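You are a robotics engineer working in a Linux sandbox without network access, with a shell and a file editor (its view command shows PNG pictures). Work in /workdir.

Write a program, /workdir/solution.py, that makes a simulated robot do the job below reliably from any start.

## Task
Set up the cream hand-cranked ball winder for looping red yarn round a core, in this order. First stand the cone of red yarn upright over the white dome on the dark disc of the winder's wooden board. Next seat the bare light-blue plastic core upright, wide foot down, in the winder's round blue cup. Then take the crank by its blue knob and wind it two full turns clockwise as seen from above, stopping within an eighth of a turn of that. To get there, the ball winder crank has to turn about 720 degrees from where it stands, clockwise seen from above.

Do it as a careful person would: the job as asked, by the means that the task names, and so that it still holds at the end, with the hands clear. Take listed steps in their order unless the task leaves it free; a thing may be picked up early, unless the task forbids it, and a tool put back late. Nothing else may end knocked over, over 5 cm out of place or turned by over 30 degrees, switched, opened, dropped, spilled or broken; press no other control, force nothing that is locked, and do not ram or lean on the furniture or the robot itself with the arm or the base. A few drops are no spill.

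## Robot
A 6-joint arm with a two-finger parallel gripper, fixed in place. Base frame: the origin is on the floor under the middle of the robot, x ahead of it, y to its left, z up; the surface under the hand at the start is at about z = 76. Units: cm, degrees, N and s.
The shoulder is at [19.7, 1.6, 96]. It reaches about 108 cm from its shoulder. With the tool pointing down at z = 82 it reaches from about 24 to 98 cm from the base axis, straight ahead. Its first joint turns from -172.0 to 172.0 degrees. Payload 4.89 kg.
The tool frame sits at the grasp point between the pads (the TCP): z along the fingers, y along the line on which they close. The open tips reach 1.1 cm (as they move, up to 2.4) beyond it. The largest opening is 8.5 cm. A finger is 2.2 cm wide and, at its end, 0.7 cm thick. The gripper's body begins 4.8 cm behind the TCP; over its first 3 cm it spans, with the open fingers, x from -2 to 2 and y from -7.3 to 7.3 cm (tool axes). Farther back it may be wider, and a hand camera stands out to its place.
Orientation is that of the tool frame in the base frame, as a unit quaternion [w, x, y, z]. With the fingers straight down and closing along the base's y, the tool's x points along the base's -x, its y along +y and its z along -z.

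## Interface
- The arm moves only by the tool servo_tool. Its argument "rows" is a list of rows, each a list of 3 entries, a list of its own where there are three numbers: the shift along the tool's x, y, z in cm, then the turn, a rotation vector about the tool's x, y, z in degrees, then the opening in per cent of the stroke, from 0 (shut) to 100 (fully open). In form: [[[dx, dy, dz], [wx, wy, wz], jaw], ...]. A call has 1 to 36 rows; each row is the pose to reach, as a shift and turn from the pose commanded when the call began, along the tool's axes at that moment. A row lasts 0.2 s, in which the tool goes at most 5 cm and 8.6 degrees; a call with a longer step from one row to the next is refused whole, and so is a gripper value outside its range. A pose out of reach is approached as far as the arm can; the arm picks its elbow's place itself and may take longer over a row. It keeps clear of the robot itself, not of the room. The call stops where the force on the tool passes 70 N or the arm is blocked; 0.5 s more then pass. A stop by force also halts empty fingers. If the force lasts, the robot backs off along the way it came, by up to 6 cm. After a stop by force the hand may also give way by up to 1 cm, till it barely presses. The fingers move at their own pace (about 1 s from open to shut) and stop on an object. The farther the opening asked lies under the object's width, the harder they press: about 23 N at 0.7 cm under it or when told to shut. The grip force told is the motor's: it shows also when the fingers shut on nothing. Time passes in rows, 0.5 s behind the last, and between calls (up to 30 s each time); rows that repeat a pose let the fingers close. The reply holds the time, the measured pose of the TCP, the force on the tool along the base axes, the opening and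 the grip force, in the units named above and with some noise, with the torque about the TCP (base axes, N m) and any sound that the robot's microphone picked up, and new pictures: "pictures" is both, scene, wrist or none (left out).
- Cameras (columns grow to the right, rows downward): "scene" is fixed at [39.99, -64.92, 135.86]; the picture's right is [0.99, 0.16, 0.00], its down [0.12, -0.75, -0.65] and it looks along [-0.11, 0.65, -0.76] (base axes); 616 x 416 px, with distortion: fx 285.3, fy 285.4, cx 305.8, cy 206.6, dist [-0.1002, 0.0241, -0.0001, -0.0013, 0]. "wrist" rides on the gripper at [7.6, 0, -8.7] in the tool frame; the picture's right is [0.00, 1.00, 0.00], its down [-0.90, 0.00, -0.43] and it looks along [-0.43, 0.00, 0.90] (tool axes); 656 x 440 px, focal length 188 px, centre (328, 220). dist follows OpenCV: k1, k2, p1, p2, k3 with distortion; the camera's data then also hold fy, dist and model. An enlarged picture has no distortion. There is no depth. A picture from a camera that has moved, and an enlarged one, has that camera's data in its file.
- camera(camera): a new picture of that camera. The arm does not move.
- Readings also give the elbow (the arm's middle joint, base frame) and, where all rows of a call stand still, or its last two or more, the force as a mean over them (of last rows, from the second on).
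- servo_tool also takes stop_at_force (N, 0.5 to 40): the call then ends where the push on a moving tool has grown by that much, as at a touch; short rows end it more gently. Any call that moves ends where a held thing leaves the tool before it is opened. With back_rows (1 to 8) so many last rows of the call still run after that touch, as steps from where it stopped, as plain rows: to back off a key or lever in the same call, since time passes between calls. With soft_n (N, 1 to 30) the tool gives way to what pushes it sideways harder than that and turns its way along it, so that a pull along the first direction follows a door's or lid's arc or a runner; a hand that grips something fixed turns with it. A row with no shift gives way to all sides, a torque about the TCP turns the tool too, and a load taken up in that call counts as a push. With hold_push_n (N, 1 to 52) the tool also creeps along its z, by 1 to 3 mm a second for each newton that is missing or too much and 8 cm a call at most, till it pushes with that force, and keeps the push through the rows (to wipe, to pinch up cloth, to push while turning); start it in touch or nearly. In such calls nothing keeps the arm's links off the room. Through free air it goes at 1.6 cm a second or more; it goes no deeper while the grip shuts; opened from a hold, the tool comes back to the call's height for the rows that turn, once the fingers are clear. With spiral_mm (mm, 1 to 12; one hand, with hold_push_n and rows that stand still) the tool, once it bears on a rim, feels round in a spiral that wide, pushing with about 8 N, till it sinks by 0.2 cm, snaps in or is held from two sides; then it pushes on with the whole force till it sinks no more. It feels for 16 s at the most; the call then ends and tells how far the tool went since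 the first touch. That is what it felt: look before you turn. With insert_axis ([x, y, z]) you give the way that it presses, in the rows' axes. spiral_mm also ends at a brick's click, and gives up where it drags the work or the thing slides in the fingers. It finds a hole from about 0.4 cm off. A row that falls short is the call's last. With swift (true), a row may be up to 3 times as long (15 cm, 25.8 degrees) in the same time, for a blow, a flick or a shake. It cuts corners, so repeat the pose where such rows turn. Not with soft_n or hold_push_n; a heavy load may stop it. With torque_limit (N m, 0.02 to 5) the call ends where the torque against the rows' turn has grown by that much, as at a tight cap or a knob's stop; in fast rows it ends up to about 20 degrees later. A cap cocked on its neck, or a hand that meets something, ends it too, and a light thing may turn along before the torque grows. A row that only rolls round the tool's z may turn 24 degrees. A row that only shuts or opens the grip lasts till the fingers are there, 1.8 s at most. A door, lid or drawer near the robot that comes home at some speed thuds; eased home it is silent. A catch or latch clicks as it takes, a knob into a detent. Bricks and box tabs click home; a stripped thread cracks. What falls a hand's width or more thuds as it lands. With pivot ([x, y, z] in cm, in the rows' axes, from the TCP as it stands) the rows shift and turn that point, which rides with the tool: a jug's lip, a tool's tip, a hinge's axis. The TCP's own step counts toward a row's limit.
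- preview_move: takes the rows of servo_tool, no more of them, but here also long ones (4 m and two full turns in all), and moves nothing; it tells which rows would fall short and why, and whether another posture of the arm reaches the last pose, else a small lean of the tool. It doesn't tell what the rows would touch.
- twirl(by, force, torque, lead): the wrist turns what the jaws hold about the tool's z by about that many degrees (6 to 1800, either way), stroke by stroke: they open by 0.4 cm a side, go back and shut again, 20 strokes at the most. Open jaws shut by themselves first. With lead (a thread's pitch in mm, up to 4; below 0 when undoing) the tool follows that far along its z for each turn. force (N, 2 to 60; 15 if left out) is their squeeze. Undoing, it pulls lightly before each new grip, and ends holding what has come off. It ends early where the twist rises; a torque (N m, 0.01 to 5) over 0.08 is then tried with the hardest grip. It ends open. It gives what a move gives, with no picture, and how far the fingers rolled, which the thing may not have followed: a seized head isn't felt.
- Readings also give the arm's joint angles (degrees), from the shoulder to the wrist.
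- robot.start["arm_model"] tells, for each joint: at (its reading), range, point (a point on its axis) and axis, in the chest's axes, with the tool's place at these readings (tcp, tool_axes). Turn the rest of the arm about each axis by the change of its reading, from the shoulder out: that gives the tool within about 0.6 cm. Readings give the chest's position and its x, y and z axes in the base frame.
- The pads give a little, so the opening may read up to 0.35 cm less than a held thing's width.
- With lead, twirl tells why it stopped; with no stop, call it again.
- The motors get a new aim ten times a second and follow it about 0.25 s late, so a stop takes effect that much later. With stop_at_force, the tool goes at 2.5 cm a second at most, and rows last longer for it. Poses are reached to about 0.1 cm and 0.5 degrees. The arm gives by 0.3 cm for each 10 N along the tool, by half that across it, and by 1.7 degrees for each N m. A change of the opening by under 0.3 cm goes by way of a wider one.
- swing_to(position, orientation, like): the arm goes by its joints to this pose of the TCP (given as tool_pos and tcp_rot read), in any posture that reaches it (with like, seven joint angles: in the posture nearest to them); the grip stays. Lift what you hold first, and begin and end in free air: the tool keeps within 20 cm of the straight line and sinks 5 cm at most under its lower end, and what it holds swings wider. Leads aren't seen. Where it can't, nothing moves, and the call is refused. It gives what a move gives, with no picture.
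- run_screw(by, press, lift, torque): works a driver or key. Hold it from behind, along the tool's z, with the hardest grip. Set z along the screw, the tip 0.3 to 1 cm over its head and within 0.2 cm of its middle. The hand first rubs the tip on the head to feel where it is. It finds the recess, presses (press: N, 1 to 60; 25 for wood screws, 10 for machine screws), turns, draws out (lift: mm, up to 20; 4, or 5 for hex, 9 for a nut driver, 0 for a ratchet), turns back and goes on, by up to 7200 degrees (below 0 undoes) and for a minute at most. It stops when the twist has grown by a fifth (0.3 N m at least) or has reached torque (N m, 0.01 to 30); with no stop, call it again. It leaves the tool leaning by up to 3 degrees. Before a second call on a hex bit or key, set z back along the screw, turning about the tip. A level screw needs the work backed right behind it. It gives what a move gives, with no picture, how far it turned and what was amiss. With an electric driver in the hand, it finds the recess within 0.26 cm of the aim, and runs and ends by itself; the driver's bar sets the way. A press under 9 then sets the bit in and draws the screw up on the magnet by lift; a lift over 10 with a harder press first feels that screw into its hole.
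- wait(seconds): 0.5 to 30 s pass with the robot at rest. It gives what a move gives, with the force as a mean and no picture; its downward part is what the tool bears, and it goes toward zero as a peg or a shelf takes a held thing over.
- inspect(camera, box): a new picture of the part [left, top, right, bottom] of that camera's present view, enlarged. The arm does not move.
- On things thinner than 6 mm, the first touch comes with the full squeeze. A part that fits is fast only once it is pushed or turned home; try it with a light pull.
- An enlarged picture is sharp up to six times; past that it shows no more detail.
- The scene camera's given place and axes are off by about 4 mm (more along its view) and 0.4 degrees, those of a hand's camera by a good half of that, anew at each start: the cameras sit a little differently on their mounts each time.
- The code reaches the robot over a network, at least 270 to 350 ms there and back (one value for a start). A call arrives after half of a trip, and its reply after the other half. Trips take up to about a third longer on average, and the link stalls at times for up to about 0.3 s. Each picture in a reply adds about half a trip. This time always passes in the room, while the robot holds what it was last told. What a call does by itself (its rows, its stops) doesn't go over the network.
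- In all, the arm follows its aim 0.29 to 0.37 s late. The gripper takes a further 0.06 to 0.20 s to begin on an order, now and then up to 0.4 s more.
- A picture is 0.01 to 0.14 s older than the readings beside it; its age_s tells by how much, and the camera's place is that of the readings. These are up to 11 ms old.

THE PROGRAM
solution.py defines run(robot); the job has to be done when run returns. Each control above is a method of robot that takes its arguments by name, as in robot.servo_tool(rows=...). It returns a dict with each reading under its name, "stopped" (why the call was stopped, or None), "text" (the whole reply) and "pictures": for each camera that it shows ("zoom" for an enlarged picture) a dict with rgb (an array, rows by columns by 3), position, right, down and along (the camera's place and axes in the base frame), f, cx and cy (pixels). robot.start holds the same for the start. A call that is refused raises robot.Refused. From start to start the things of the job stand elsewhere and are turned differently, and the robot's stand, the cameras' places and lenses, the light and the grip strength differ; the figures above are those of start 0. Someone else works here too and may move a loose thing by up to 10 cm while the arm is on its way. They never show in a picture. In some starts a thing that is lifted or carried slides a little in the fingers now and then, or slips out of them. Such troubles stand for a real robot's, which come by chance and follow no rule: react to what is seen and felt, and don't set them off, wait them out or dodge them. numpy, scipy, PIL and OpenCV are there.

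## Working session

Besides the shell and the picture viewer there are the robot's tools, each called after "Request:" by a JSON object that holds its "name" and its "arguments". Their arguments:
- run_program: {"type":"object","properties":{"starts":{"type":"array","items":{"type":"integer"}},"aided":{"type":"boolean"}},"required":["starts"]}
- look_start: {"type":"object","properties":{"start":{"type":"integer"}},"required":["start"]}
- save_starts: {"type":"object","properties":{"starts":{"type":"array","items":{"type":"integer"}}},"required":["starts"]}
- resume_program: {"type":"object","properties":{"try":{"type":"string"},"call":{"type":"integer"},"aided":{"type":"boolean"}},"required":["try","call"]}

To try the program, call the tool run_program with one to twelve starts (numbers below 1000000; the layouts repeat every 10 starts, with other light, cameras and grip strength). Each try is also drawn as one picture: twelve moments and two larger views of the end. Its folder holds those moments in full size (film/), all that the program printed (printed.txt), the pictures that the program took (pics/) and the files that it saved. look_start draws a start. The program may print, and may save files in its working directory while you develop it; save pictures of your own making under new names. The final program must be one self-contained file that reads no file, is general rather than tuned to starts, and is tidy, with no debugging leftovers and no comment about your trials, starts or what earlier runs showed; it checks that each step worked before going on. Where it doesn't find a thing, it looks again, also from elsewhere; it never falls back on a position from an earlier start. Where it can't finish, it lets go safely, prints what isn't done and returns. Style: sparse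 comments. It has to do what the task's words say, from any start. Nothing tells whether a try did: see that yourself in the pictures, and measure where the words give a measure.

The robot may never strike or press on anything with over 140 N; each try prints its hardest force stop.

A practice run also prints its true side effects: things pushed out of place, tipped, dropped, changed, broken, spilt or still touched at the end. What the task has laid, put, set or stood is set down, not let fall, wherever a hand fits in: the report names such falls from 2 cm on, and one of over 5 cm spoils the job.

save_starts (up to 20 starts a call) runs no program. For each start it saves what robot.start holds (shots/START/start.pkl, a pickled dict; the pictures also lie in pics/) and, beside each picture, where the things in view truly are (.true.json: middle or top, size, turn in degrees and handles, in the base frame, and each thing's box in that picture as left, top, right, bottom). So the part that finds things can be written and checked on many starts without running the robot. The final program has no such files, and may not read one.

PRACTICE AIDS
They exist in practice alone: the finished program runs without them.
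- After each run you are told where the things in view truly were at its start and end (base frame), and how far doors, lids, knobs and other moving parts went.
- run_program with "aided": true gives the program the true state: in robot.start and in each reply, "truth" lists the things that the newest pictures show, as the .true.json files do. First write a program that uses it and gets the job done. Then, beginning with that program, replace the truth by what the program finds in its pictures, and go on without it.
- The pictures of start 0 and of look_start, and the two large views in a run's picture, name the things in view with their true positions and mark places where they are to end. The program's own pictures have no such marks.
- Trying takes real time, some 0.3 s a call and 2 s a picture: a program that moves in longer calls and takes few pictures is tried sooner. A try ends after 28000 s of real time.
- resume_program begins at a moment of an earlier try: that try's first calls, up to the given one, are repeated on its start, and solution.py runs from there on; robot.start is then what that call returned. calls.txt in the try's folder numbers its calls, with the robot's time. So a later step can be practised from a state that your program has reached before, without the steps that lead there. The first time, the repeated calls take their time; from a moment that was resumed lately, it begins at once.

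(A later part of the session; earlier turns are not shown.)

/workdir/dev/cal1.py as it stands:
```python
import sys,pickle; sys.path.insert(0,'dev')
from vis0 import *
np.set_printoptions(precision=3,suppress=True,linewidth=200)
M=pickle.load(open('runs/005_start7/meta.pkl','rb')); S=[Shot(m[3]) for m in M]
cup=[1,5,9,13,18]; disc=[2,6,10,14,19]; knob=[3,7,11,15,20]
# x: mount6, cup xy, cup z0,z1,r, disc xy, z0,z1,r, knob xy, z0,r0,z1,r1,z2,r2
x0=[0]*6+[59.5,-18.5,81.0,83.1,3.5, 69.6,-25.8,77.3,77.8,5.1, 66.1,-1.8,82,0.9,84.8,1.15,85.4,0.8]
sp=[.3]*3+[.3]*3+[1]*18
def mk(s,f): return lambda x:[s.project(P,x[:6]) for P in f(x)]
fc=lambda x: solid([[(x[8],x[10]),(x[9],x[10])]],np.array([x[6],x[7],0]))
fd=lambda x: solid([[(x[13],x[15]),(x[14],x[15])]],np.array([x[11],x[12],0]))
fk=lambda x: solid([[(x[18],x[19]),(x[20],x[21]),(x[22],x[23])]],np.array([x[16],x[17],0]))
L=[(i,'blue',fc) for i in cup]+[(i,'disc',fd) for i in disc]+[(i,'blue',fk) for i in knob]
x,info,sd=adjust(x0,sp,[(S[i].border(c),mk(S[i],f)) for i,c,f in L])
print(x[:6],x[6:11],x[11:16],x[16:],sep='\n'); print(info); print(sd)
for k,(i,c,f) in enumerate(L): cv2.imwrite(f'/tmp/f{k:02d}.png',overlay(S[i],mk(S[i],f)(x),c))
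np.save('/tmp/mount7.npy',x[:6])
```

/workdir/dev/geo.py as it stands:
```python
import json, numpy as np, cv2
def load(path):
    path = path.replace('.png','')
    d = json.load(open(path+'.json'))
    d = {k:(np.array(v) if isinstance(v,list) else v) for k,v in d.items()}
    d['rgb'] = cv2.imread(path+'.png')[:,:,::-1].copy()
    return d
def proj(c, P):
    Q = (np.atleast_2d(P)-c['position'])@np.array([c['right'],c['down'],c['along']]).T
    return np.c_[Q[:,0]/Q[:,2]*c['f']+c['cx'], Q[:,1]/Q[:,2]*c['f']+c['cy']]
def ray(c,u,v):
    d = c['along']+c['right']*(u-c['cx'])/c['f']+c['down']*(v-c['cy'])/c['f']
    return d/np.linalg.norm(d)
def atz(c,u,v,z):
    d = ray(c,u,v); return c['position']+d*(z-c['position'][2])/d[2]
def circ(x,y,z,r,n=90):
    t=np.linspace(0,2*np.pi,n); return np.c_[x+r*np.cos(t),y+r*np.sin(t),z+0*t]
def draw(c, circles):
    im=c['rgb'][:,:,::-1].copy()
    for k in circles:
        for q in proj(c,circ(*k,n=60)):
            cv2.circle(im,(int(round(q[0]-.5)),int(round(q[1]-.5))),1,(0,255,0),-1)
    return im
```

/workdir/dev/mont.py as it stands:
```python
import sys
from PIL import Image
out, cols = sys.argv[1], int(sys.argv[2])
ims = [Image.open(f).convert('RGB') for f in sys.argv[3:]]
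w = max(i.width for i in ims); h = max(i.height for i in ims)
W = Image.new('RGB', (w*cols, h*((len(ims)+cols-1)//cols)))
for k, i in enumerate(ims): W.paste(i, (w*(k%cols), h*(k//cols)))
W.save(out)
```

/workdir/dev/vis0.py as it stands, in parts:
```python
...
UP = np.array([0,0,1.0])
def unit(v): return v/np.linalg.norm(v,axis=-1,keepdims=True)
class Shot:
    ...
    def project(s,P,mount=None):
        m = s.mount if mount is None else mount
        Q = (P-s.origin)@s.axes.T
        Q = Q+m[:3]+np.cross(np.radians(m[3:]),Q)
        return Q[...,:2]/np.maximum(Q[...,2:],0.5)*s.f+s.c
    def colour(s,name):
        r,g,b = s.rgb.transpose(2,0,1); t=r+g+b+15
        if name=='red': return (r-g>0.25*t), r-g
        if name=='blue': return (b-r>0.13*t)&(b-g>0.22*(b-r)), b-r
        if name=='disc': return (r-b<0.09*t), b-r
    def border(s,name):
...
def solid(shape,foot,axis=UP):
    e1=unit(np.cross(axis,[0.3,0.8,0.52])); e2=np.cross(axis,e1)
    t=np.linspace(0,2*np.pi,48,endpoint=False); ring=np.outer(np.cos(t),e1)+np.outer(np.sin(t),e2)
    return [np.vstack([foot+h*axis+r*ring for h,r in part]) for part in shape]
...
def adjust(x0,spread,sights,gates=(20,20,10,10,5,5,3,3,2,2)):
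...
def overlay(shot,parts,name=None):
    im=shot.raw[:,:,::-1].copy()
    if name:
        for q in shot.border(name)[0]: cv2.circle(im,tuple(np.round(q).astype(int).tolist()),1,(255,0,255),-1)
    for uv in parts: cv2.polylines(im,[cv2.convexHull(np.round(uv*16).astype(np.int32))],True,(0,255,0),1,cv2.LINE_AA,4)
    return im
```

View /tmp/m.png

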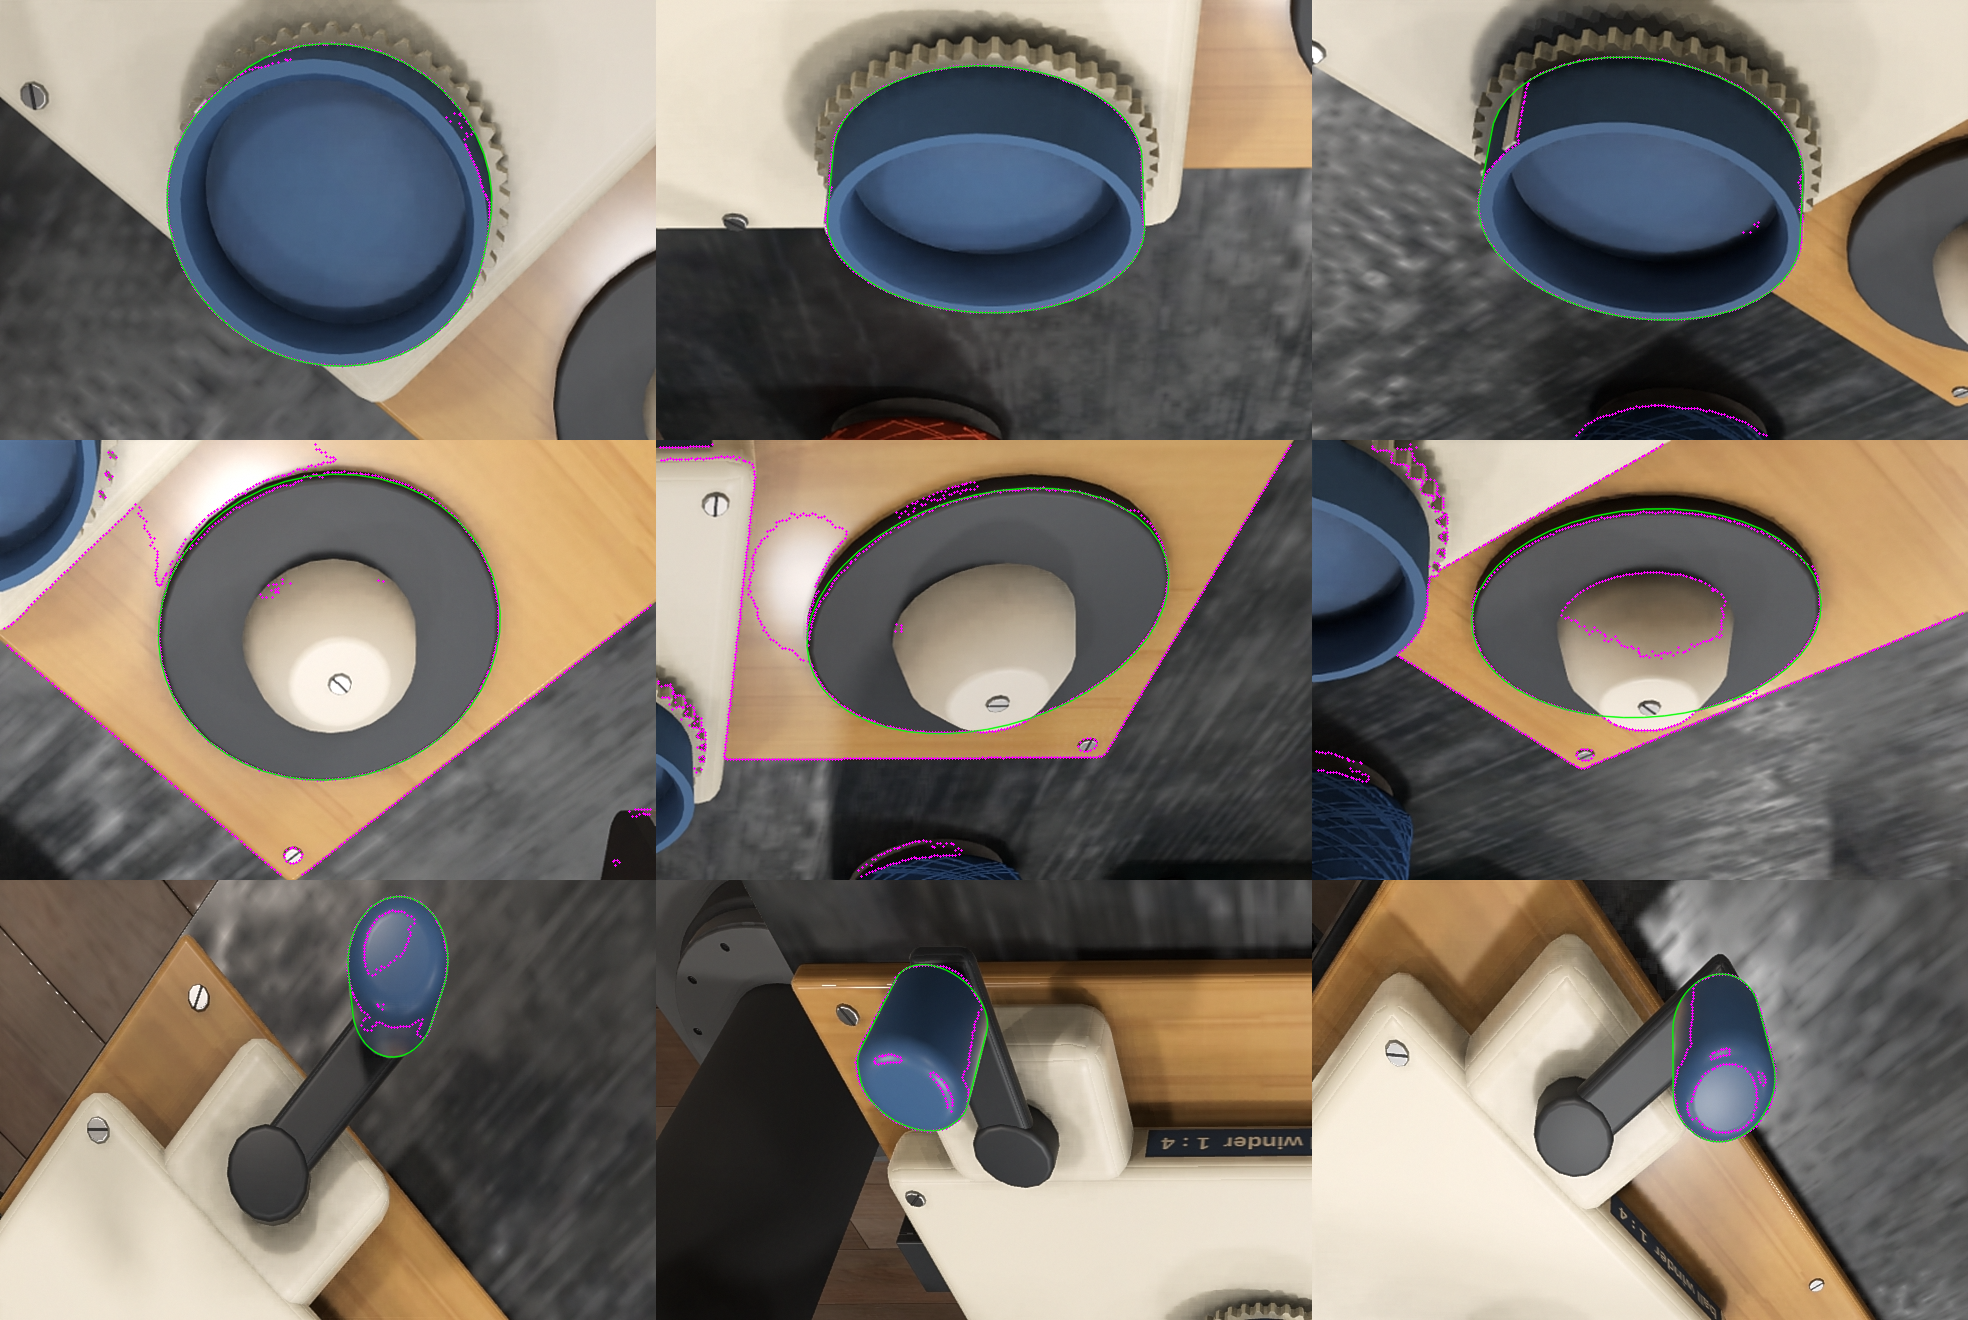

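```bash
cd /workdir; python3 - <<'EOF'
s=open('dev/vis0.py').read()
s=s.replace("return (r-b<0.09*t), b-r","return r<0.55*np.median(r[(r-b>0.15*t)&(r-g<0.2*t)]), -r")
open('dev/vis0.py','w').write(s)
EOF
python3 dev/cal1.py; cat > dev/cal2.py <<'EOF'
import sys,pickle; sys.path.insert(0,'dev')
from vis0 import *
from geo import load
from base2 import quat_R
np.set_printoptions(precision=3,suppress=True,linewidth=200)
M=pickle.load(open('runs/005_start7/meta.pkl','rb')); S=[Shot(m[3]) for m in M]
for s in S: s.mount=np.load('/tmp/mount7.npy')
P='runs/005_start7/pics/'
import glob
W=[Shot(load(f)) for f in sorted(glob.glob(P+'*wrist.png'))]
for w in W: w.mount=S[0].mount
for i,w in enumerate(W): print(i,w.origin,end='; ')
print()
def mk(s,f,m=None): return lambda x:[s.project(P,m) for P in f(x)]
# cone
def cone(x,foot,axis=UP): return solid([[(x[0],x[1]),(x[2],x[3]),(x[4],x[5]),(x[6],x[7])]],foot,axis)
x0=[1.0,3.9,1.5,4.1,16.0,3.05,16.7,2.6, 39.2,-33.0, 69.5,-25.8,95.3,0,0]
f1=lambda x: cone(x,np.array([x[8],x[9],76]))
f2=lambda x: cone(x,np.array(x[10:13]),unit(np.array([x[13],x[14],1])))
L=[(S[16],f1),(S[21],f1),(S[25],f2)]+[(W[i],f1) for i in (1,2,4,5,6,7,8)]
x,info,sd=adjust(x0,[.5]*8+[.05,.05,.3,.3,.3,.01,.01],[(s.border('red'),mk(s,f)) for s,f in L],gates=(8,8,5,5,3,3,2,2,2,2))
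print(x,info,sd,sep='\n')
for k,(s,f) in enumerate(L): cv2.imwrite(f'/tmp/f{k:02d}.png',overlay(s,mk(s,f)(x),'red'))
# core
Z=[Shot(load('runs/002_start0/pics/'+n)) for n in ('011_zoom','020_zoom')]
def core(x,foot,axis=UP): return solid([[(0.1,x[0]),(x[1],x[0])],[(0.9,x[2]),(x[3],x[4]),(9.5,x[5])]],foot,axis)
x0=[2.9,0.9,1.9,9.2,1.6,1.35, 88.7,-27.6,76, 88.6,-27.8,76, 59.35,-18.57,98.05,0,0,93.3,-30.5]
g=[lambda x:core(x,x[6:9]),lambda x:core(x,x[9:12]),lambda x:core(x,x[12:15],unit(np.array([x[15],x[16],1]))),lambda x:core(x,np.array([x[17],x[18],76]))]
L=[(Z[0],g[0]),(Z[1],g[1]),(S[27],g[2])]+[(W[i],g[3]) for i in (13,14,15)]
x,info,sd=adjust(x0,[.02]+[.5]*5+[.3]*9+[.01,.01,.05,.05],[(s.border('blue'),mk(s,f)) for s,f in L],gates=(12,8,8,5,5,3,3,2,2,2,2))
print(x,info,sd,sep='\n')
for k,(s,f) in enumerate(L): cv2.imwrite(f'/tmp/g{k:02d}.png',overlay(s,mk(s,f)(x),'blue'))
EOF
python3 dev/cal2.py; python3 dev/mont.py /tmp/m.png 3 /tmp/f0[0278].png /tmp/g0[01245].png
```

```text
[-0.054  0.123 -0.107  0.353  0.254 -0.048]
[ 59.533 -18.455  81.04   82.873   3.572]
[ 69.612 -25.66   77.218  77.791   5.152]
[66.047 -1.728 82.156  1.07  84.974  1.151 85.249  1.029]
[(277, -0.14, 0.65), (318, -0.0, 0.28), (296, -0.06, 0.57), (284, 0.04, 0.6), (259, 0.04, 0.62), (308, -0.05, 0.44), (318, 0.14, 0.88), (333, 0.2, 0.8), (271, -0.24, 0.6), (242, 0.38, 0.85), (92, -0.19, 0.57), (80, -0.12, 0.67), (104, -0.52, 0.86), (111, 0.48, 1.0), (105, 0.04, 0.86)]
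[0.021 0.07  0.264 0.043 0.053 0.063 0.05  0.029 0.01  0.021 0.032 0.044 0.093 0.036 0.035 0.047 0.021 0.124 0.035 0.015 0.049 0.013 0.072 0.039]
0 [ 47.92  -7.47 122.81]; 1 [ 65.1   -9.4  110.45]; 2 [ 59.81 -18.35 110.46]; 3 [ 70.92 -14.25 110.47]; 4 [ 80.45   0.12 101.61]; 5 [ 63.08   6.42 101.65]; 6 [ 33.79 -27.43 114.68]; 7 [ 33.79 -27.41 105.74]; 8 [ 33.88 -27.54  98.71]; 9 [ 33.64 -27.47 118.19]; 10 [ 64.1  -20.36 118.28]; 11 [ 64.15 -20.49 105.71]; 12 [ 64.31 -20.29 114.81]; 13 [ 79.07 -25.49 111.51]; 14 [ 83.99 -27.13  96.49]; 15 [ 85.44 -27.56  91.56]; 16 [ 77.74 -24.93 115.47]; 17 [ 65.16 -12.58 113.63]; 18 [ 65.27 -12.46 100.6 ]; 19 [ 65.71 -12.1  104.99]; 20 [ 60.78  -6.85 104.63]; 21 [ 53.58 -14.07 104.75]; 22 [ 60.64  -6.92 104.69]; 23 [ 53.69 -14.16 104.73]; 24 [ 71.03   3.68 114.65]; 
[  1.336   4.05    1.726   4.287  16.      3.05   16.788   3.104  39.299 -32.975  69.576 -25.703  95.322  -0.012   0.006]
[(183, -0.07, 0.61), (115, -0.03, 0.72), (219, -0.12, 1.3), (64, 0.22, 0.78), (0, nan, nan), (52, 0.13, 0.61), (63, 0.32, 1.06), (60, -0.45, 0.51), (94, -0.1, 0.61), (139, 0.15, 1.21)]
[0.097 0.14  0.114 0.019 0.5   0.5   0.045 0.018 0.014 0.014 0.034 0.034 0.046 0.003 0.004]
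[  2.877   1.022   1.908   9.214   1.598   1.313  88.657 -27.668  75.968  88.477 -27.937  75.846  59.144 -18.753  98.183   0.021   0.008  93.329 -30.401]
[(260, -0.08, 0.41), (257, -0.06, 0.51), (206, -0.04, 1.69), (20, -0.48, 1.03), (56, -0.07, 0.69), (89, -0.09, 1.45)]
[0.012 0.045 0.019 0.039 0.011 0.042 0.06  0.007 0.079 0.128 0.097 0.157 0.023 0.025 0.053 0.004 0.005 0.033 0.025]
numpy/_core/fromnumeric.py:3860: RuntimeWarning: Mean of empty slice.
  return _methods._mean(a, axis=axis, dtype=dtype,
numpy/_core/_methods.py:144: RuntimeWarning: invalid value encountered in scalar divide
  ret = ret.dtype.type(ret / rcount)
numpy/_core/_methods.py:222: RuntimeWarning: Degrees of freedom <= 0 for slice
  ret = _var(a, axis=axis, dtype=dtype, out=out, ddof=ddof,
numpy/_core/_methods.py:180: RuntimeWarning: invalid value encountered in divide
  arrmean = um.true_divide(arrmean, div, out=arrmean,
numpy/_core/_methods.py:214: RuntimeWarning: invalid value encountered in scalar divide
  ret = ret.dtype.type(ret / rcount)
```

View /tmp/m.png

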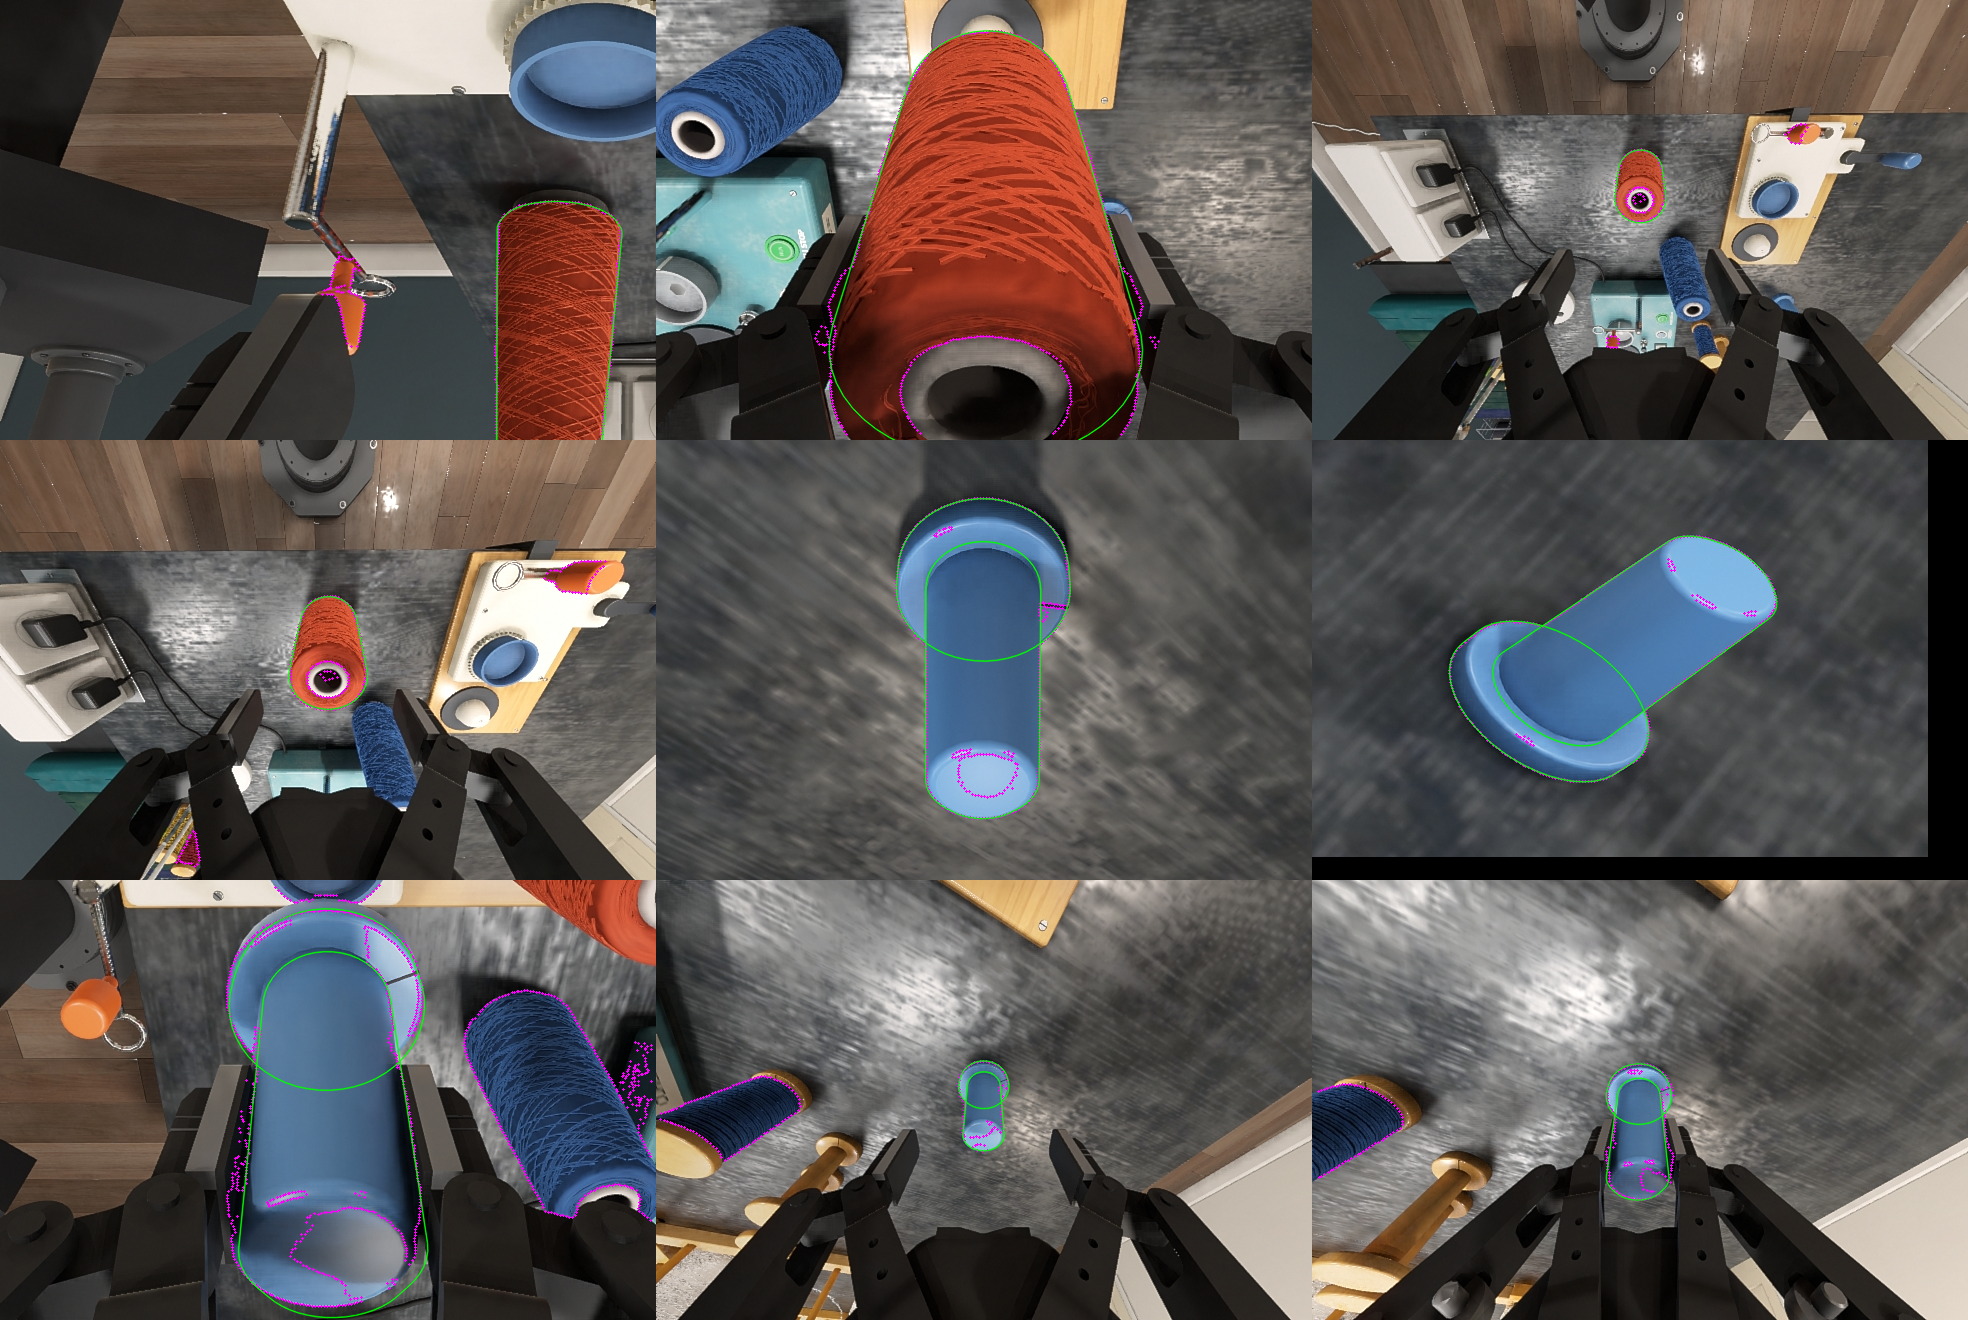

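```bash
cd /workdir; cat > dev/cal3.py <<'EOF'
import sys,pickle; sys.path.insert(0,'dev')
from vis0 import *
M=pickle.load(open('runs/005_start7/meta.pkl','rb')); S=[Shot(m[3]) for m in M]
for s in S: s.mount=np.load('/tmp/mount7.npy')
o=np.array([59.53,-18.46]); eu=np.array([1,-1])/2**.5; ev=np.array([1,1])/2**.5
K=14
u,v=np.meshgrid(np.arange(-22,24,1/K),np.arange(21,-12,-1/K))
for k,(i,z) in enumerate([(0,77.2),(0,80.0),(4,89.0),(4,77.2),(8,80.0),(8,89.0)]):
    P=np.dstack([o[0]+u*eu[0]+v*ev[0],o[1]+u*eu[1]+v*ev[1],0*u+z])
    uv=S[i].project(P).astype(np.float32)
    im=cv2.remap(S[i].raw[:,:,::-1],uv[...,0],uv[...,1],cv2.INTER_CUBIC)
    for a in range(-20,24,5): cv2.line(im,((a+22)*K,0),((a+22)*K,999),(0,255,0),1); cv2.putText(im,str(a),((a+22)*K,12),0,.5,(0,255,255))
    for a in range(-10,21,5): cv2.line(im,(0,(21-a)*K),(999,(21-a)*K),(0,255,0),1); cv2.putText(im,str(a),(0,(21-a)*K),0,.5,(0,255,255))
    cv2.imwrite(f'/tmp/r{k}.png',im)
EOF
python3 dev/cal3.py; python3 dev/mont.py /tmp/m.png 3 /tmp/r[0-5].png
python3 - <<'EOF'
import pickle, json, numpy as np, cv2, sys
sys.path.insert(0,'/workdir/dev')
np.set_printoptions(precision=2,suppress=True,linewidth=200)
def proj(c,P):
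    Q=(np.atleast_2d(P)-c['position'])@np.array([c['right'],c['down'],c['along']]).T
    d=c.get('dist',np.zeros(5)); K=np.array([[c['f'],0,c['cx']-.5],[0,c['f'],c['cy']-.5],[0,0,1]])
    return cv2.projectPoints(Q,np.zeros(3),np.zeros(3),K,np.array(d,float))[0][:,0]
for s in range(20):
    d=pickle.load(open(f'/workdir/shots/{s}/start.pkl','rb'))
    T=json.load(open(f'/workdir/shots/{s}/pics/000_scene.true.json'))['things']
    ch=[t for t in T if t['name']=='ball winder chuck' and 'top' in t][0]; o=np.array(ch['top']); y=np.radians(ch['yaw']-180)
    eu=np.array([np.cos(y),np.sin(y),0]); ev=np.array([-eu[1],eu[0],0])
    out=[]
    for cam in ('scene','wrist'):
        c=d['pictures'][cam]; im=cv2.GaussianBlur(c['rgb'].astype(np.float32),(0,0),.8); H,W=im.shape[:2]
        def col(P):
            q=np.round(proj(c,P)).astype(int); q=q[(q[:,0]>=0)&(q[:,0]<W)&(q[:,1]>=0)&(q[:,1]<H)]
            return im[q[:,1],q[:,0]]
        tb=col(np.array([[*(o+eu*u+ev*v)[:2],76] for u in np.arange(-10,20) for v in np.arange(-50,-28)]))
        if len(tb)>50:
            f=(tb[:,2]-tb[:,0])/(tb.sum(1)+15); out.append(f'{cam} table {np.median(tb,0).round()} {np.percentile(f,[25,50,75])}')
        if cam=='scene':
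            for n,P in (('cream',o+eu*-5+ev*5-[0,0,1.4]),('wood',o+eu*12+ev*9.5-[0,0,4.2]),('cup',o+[0,0,.7]),('core',[t for t in T if t['name']=='ball winder core'][0]['centre'])):
                out.append(f'{n} {col(np.array(P,float)).round().astype(int).ravel()}')
    print(s,' | '.join(out))
EOF
```

```text
0 scene table [85. 88. 91.] [0.02 0.03 0.03] | cream [239 238 239] | wood [224 193 127] | cup [ 98 131 175] | core [ 79 124 174] | wrist table [158. 161. 163.] [0.01 0.01 0.01]
1 scene table [ 87.  89. 100.] [0.02 0.03 0.25] | cream [242 243 237] | wood [235 213 167] | cup [104 139 185] | core [ 79 120 160] | wrist table [111.  97. 100.] [-0.    0.01  0.01]
2 scene table [83. 83. 83.] [-0.01 -0.    0.  ] | cream [219 213 198] | wood [213 175 107] | cup [ 62  87 122] | core [ 68 105 145] | wrist table [110.  83.  83.] [-0.5   0.    0.01]
3 scene table [112. 120. 130.] [0.04 0.05 0.05] | cream [254 255 255] | wood [247 219 151] | cup [103 147 206] | core [ 84 127 181] | wrist table [126. 130. 135.] [0.02 0.03 0.03]
4 scene table [ 93.  99. 104.] [0.01 0.04 0.05] | cream [245 253 252] | wood [244 245 240] | cup [110 148 194] | core [ 87 133 177] | wrist table [125. 130. 137.] [0.02 0.03 0.03]
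5 scene table [77. 86. 89.] [0.04 0.05 0.05] | cream [228 239 240] | wood [212 191 125] | cup [ 84 119 162] | core [ 66 109 156] | wrist table [125. 132. 137.] [0.02 0.03 0.03]
6 scene table [73. 69. 71.] [-0.15  0.04  0.04] | cream [230 234 228] | wood [215 190 136] | cup [ 85 118 155] | core [ 65  99 132] | wrist table [129. 129. 128.] [-0.01 -0.    0.  ]
7 scene table [ 99. 100. 100.] [-0.01 -0.    0.  ] | cream [239 232 217] | wood [215 171 103] | cup [ 84 114 151] | core [ 62  98 137] | wrist table [125. 101. 100.] [-0.08 -0.    0.  ]
8 scene table [74. 72. 78.] [0.03 0.04 0.05] | cream [227 226 223] | wood [218 189 139] | cup [ 84 113 154] | core [ 63  97 135] | wrist table [139. 151. 163.] [0.04 0.05 0.05]
9 scene table [93. 89. 88.] [-0.02 -0.01  0.  ] | cream [255 252 241] | wood [246 208 133] | cup [114 146 186] | core [ 81 126 170] | wrist table [151. 157. 160.] [0.02 0.02 0.03]
10 scene table [105. 110. 117.] [0.03 0.03 0.03] | cream [255 255 255] | wood [249 213 143] | cup [113 151 204] | core [ 83 133 189] | wrist table [143. 141. 144.] [-0.    0.    0.01]
11 scene table [107. 101. 102.] [0.02 0.02 0.02] | cream [229 231 224] | wood [218 190 127] | cup [100 134 175] | core [ 53  84 119] | wrist table [76. 81. 95.] [0.01 0.02 0.26]
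12 scene table [75. 67. 68.] [-0.38  0.02  0.03] | cream [232 226 216] | wood [223 192 137] | cup [ 88 116 152] | core [ 70 102 136] | wrist table [137. 150. 159.] [0.04 0.04 0.05]
13 scene table [90. 85. 86.] [-0.02 -0.01 -0.01] | cream [240 222 210] | wood [222 173 106] | cup [ 80 101 135] | core [ 74 102 139] | wrist table [142. 147. 152.] [0.02 0.02 0.02]
14 scene table [93. 98. 99.] [0.01 0.02 0.02] | cream [254 255 249] | wood [241 215 141] | cup [106 145 189] | core [ 68 114 161] | wrist table [142. 145. 149.] [0.01 0.02 0.02]
15 scene table [134. 135. 131.] [-0.01 -0.01 -0.01] | cream [225 217 198] | wood [202 159  92] | cup [ 66  89 119] | core [ 55  85 119] | wrist table [128. 104. 102.] [-0.03  0.    0.01]
16 scene table [92. 89. 88.] [-0.02 -0.01 -0.01] | cream [228 218 207] | wood [214 174 107] | cup [ 82 106 139] | core [ 83 117 154] | wrist table [125. 124. 125.] [-0.  0.  0.]
17 scene table [119. 123. 127.] [0.01 0.02 0.02] | cream [226 225 214] | wood [224 190 124] | cup [ 76 107 148] | core [ 74 117 164]
18 scene table [77. 81. 85.] [0.03 0.03 0.03] | cream [216 215 210] | wood [193 164 111] | cup [ 70 101 143] | core [ 51  86 126] | wrist table [158. 125. 129.] [-0.16  0.02  0.03]
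19 scene table [82. 79. 80.] [-0.01  0.    0.01] | cream [249 244 231] | wood [236 194 123] | cup [ 76 106 148] | core [ 69 110 157] | wrist table [120. 110. 117.] [-0.35  0.04  0.04]
```

View /tmp/m.png

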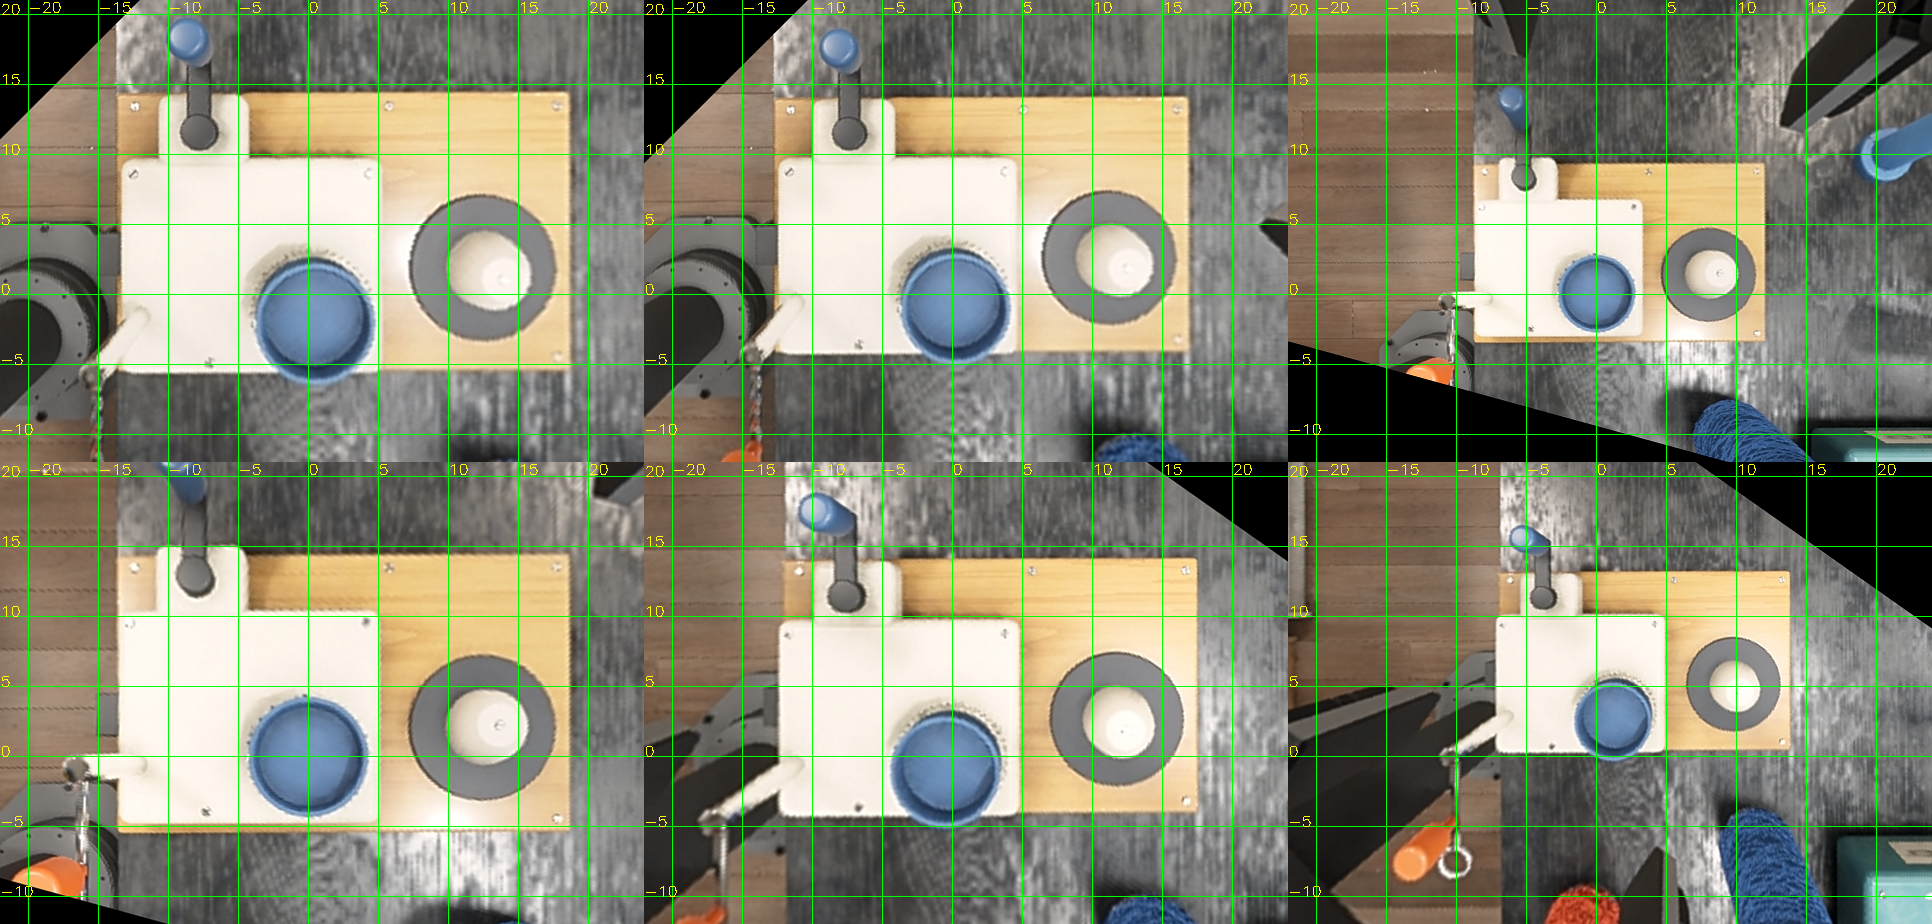

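```bash
cd /workdir; ls; ls dev runs; cat dev/base2.py
```

```text
dev
pics
runs
shots
solution.py
start0
dev:
base.py
base2.py
cal1.py
cal2.py
cal3.py
geo.py
mont.py
vis0.py

runs:
002_start0
003_start0
004_start0
004_start1
004_start13
004_start14
004_start15
004_start8
005_start7
import numpy as np, pickle
from scipy.spatial.transform import Rotation as Rot
UP = np.array([0,0,1.0])
def quat_R(q):
    return Rot.from_quat([q[1], q[2], q[3], q[0]]).as_matrix()
def tool_R(cam_az, lean=0.0):
    a, t = np.radians(cam_az), np.radians(lean)
    h = np.array([np.cos(a), np.sin(a), 0.0]); up = np.array([0, 0, 1.0])
    z = -up*np.cos(t) + h*np.sin(t)
    x = h*np.cos(t) + up*np.sin(t)
    return np.column_stack([x, np.cross(z, x), z])
def ik(p, R):
    z = R[:,2]; w3 = p-24.2*z
    d = w3-[6,0,96]; r = np.hypot(*d[:2])
    q1 = np.arctan2(d[1],d[0])-np.arcsin(min(1,13.4/r))
    n = np.array([-np.sin(q1),np.cos(q1),0]); rad = np.array([np.cos(q1),np.sin(q1),0])
    a5 = np.cross(z,n); a5 /= np.linalg.norm(a5)
    w2 = w3-10*a5; e = w2-[6,0,96]
    L = np.hypot(e@rad, e[2])
    q7 = np.degrees(np.arctan2(R[:,1]@a5, -R[:,0]@a5))
    return L, np.degrees(q1), q7, w2
class Arm:
    def __init__(s, robot):
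        s.r = robot; s.last = robot.start; s.jaw = 100.0; s.ap, s.aR = s.p, s.R
    @property
    def p(s): return np.array(s.last['tool_pos'], float)
    @property
    def R(s): return quat_R(s.last['tcp_rot'])
    def follow(s, poses, pictures=None, **kw):
        for i in range(0, len(poses), 36):
            part = poses[i:i+36]
            rows = [[(s.aR.T@(p-s.ap)).tolist(), Rot.from_matrix(s.aR.T@R).as_rotvec(degrees=True).tolist(), s.jaw] for p, R in part]
            if pictures and i+36 >= len(poses): kw['pictures'] = pictures
            s.last = s.r.servo_tool(rows=rows, **kw)
            if s.last['stopped']:
                print('STOP', s.last['stopped']); s.ap, s.aR = s.p, s.R
                return False
            s.ap, s.aR = part[-1]
        return True
    def move(s, p, R=None, step=3.0, turn=7.0, hold=0, **kw):
        p = np.array(p, float); R = s.aR if R is None else R
        p0, R0 = s.ap, s.aR
        rv = Rot.from_matrix(R0.T@R).as_rotvec()
        dq = ik(p,R)[2]-ik(p0,R0)[2]
        if abs(rv[2]) > 1 and dq*rv[2] < 0: rv = rv*(1-2*np.pi/np.linalg.norm(rv))
        n = max(1, int(np.ceil(max(np.linalg.norm(p-p0)/step, np.degrees(np.linalg.norm(rv))/turn))))
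        poses = [(p0+(p-p0)*i/n, R0@Rot.from_rotvec(rv*i/n).as_matrix()) for i in range(1, n+1)]
        return s.follow(poses+[poses[-1]]*hold, **kw)
    def trim(s):
        e0 = s.ap-s.p, Rot.from_matrix(s.R.T@s.aR).as_rotvec(degrees=True)
        s.last = s.r.servo_tool(rows=[[(s.R.T@e0[0]).tolist(), e0[1].tolist(), s.jaw]]*2)
        print('   trim', np.round(e0,2).tolist(), '->', np.round(s.ap-s.p,2), np.round(Rot.from_matrix(s.R.T@s.aR).as_rotvec(degrees=True),2))
    def grip(s, jaw, n=2, **kw):
        s.jaw = jaw
        s.last = s.r.servo_tool(rows=[[[0,0,0],[0,0,0],jaw]]*n, **kw)
        return s.last
    def show(s, tag=''):
        l = s.last
        print(tag, 't', l['clock'], 'p', l['tool_pos'], 'F', l.get('mean force', l['wrist_force']), 'M', l['moment'], 'gap', l['finger_gap'], l['grasp_force'], 'q7', l['joint angles'][6], round(ik(s.p,s.R)[2],1), 'q4', l['joint angles'][3])
def find(truth, name, key=None):
    return [t for t in truth if t['name'] == name and (key is None or key in t)]
```

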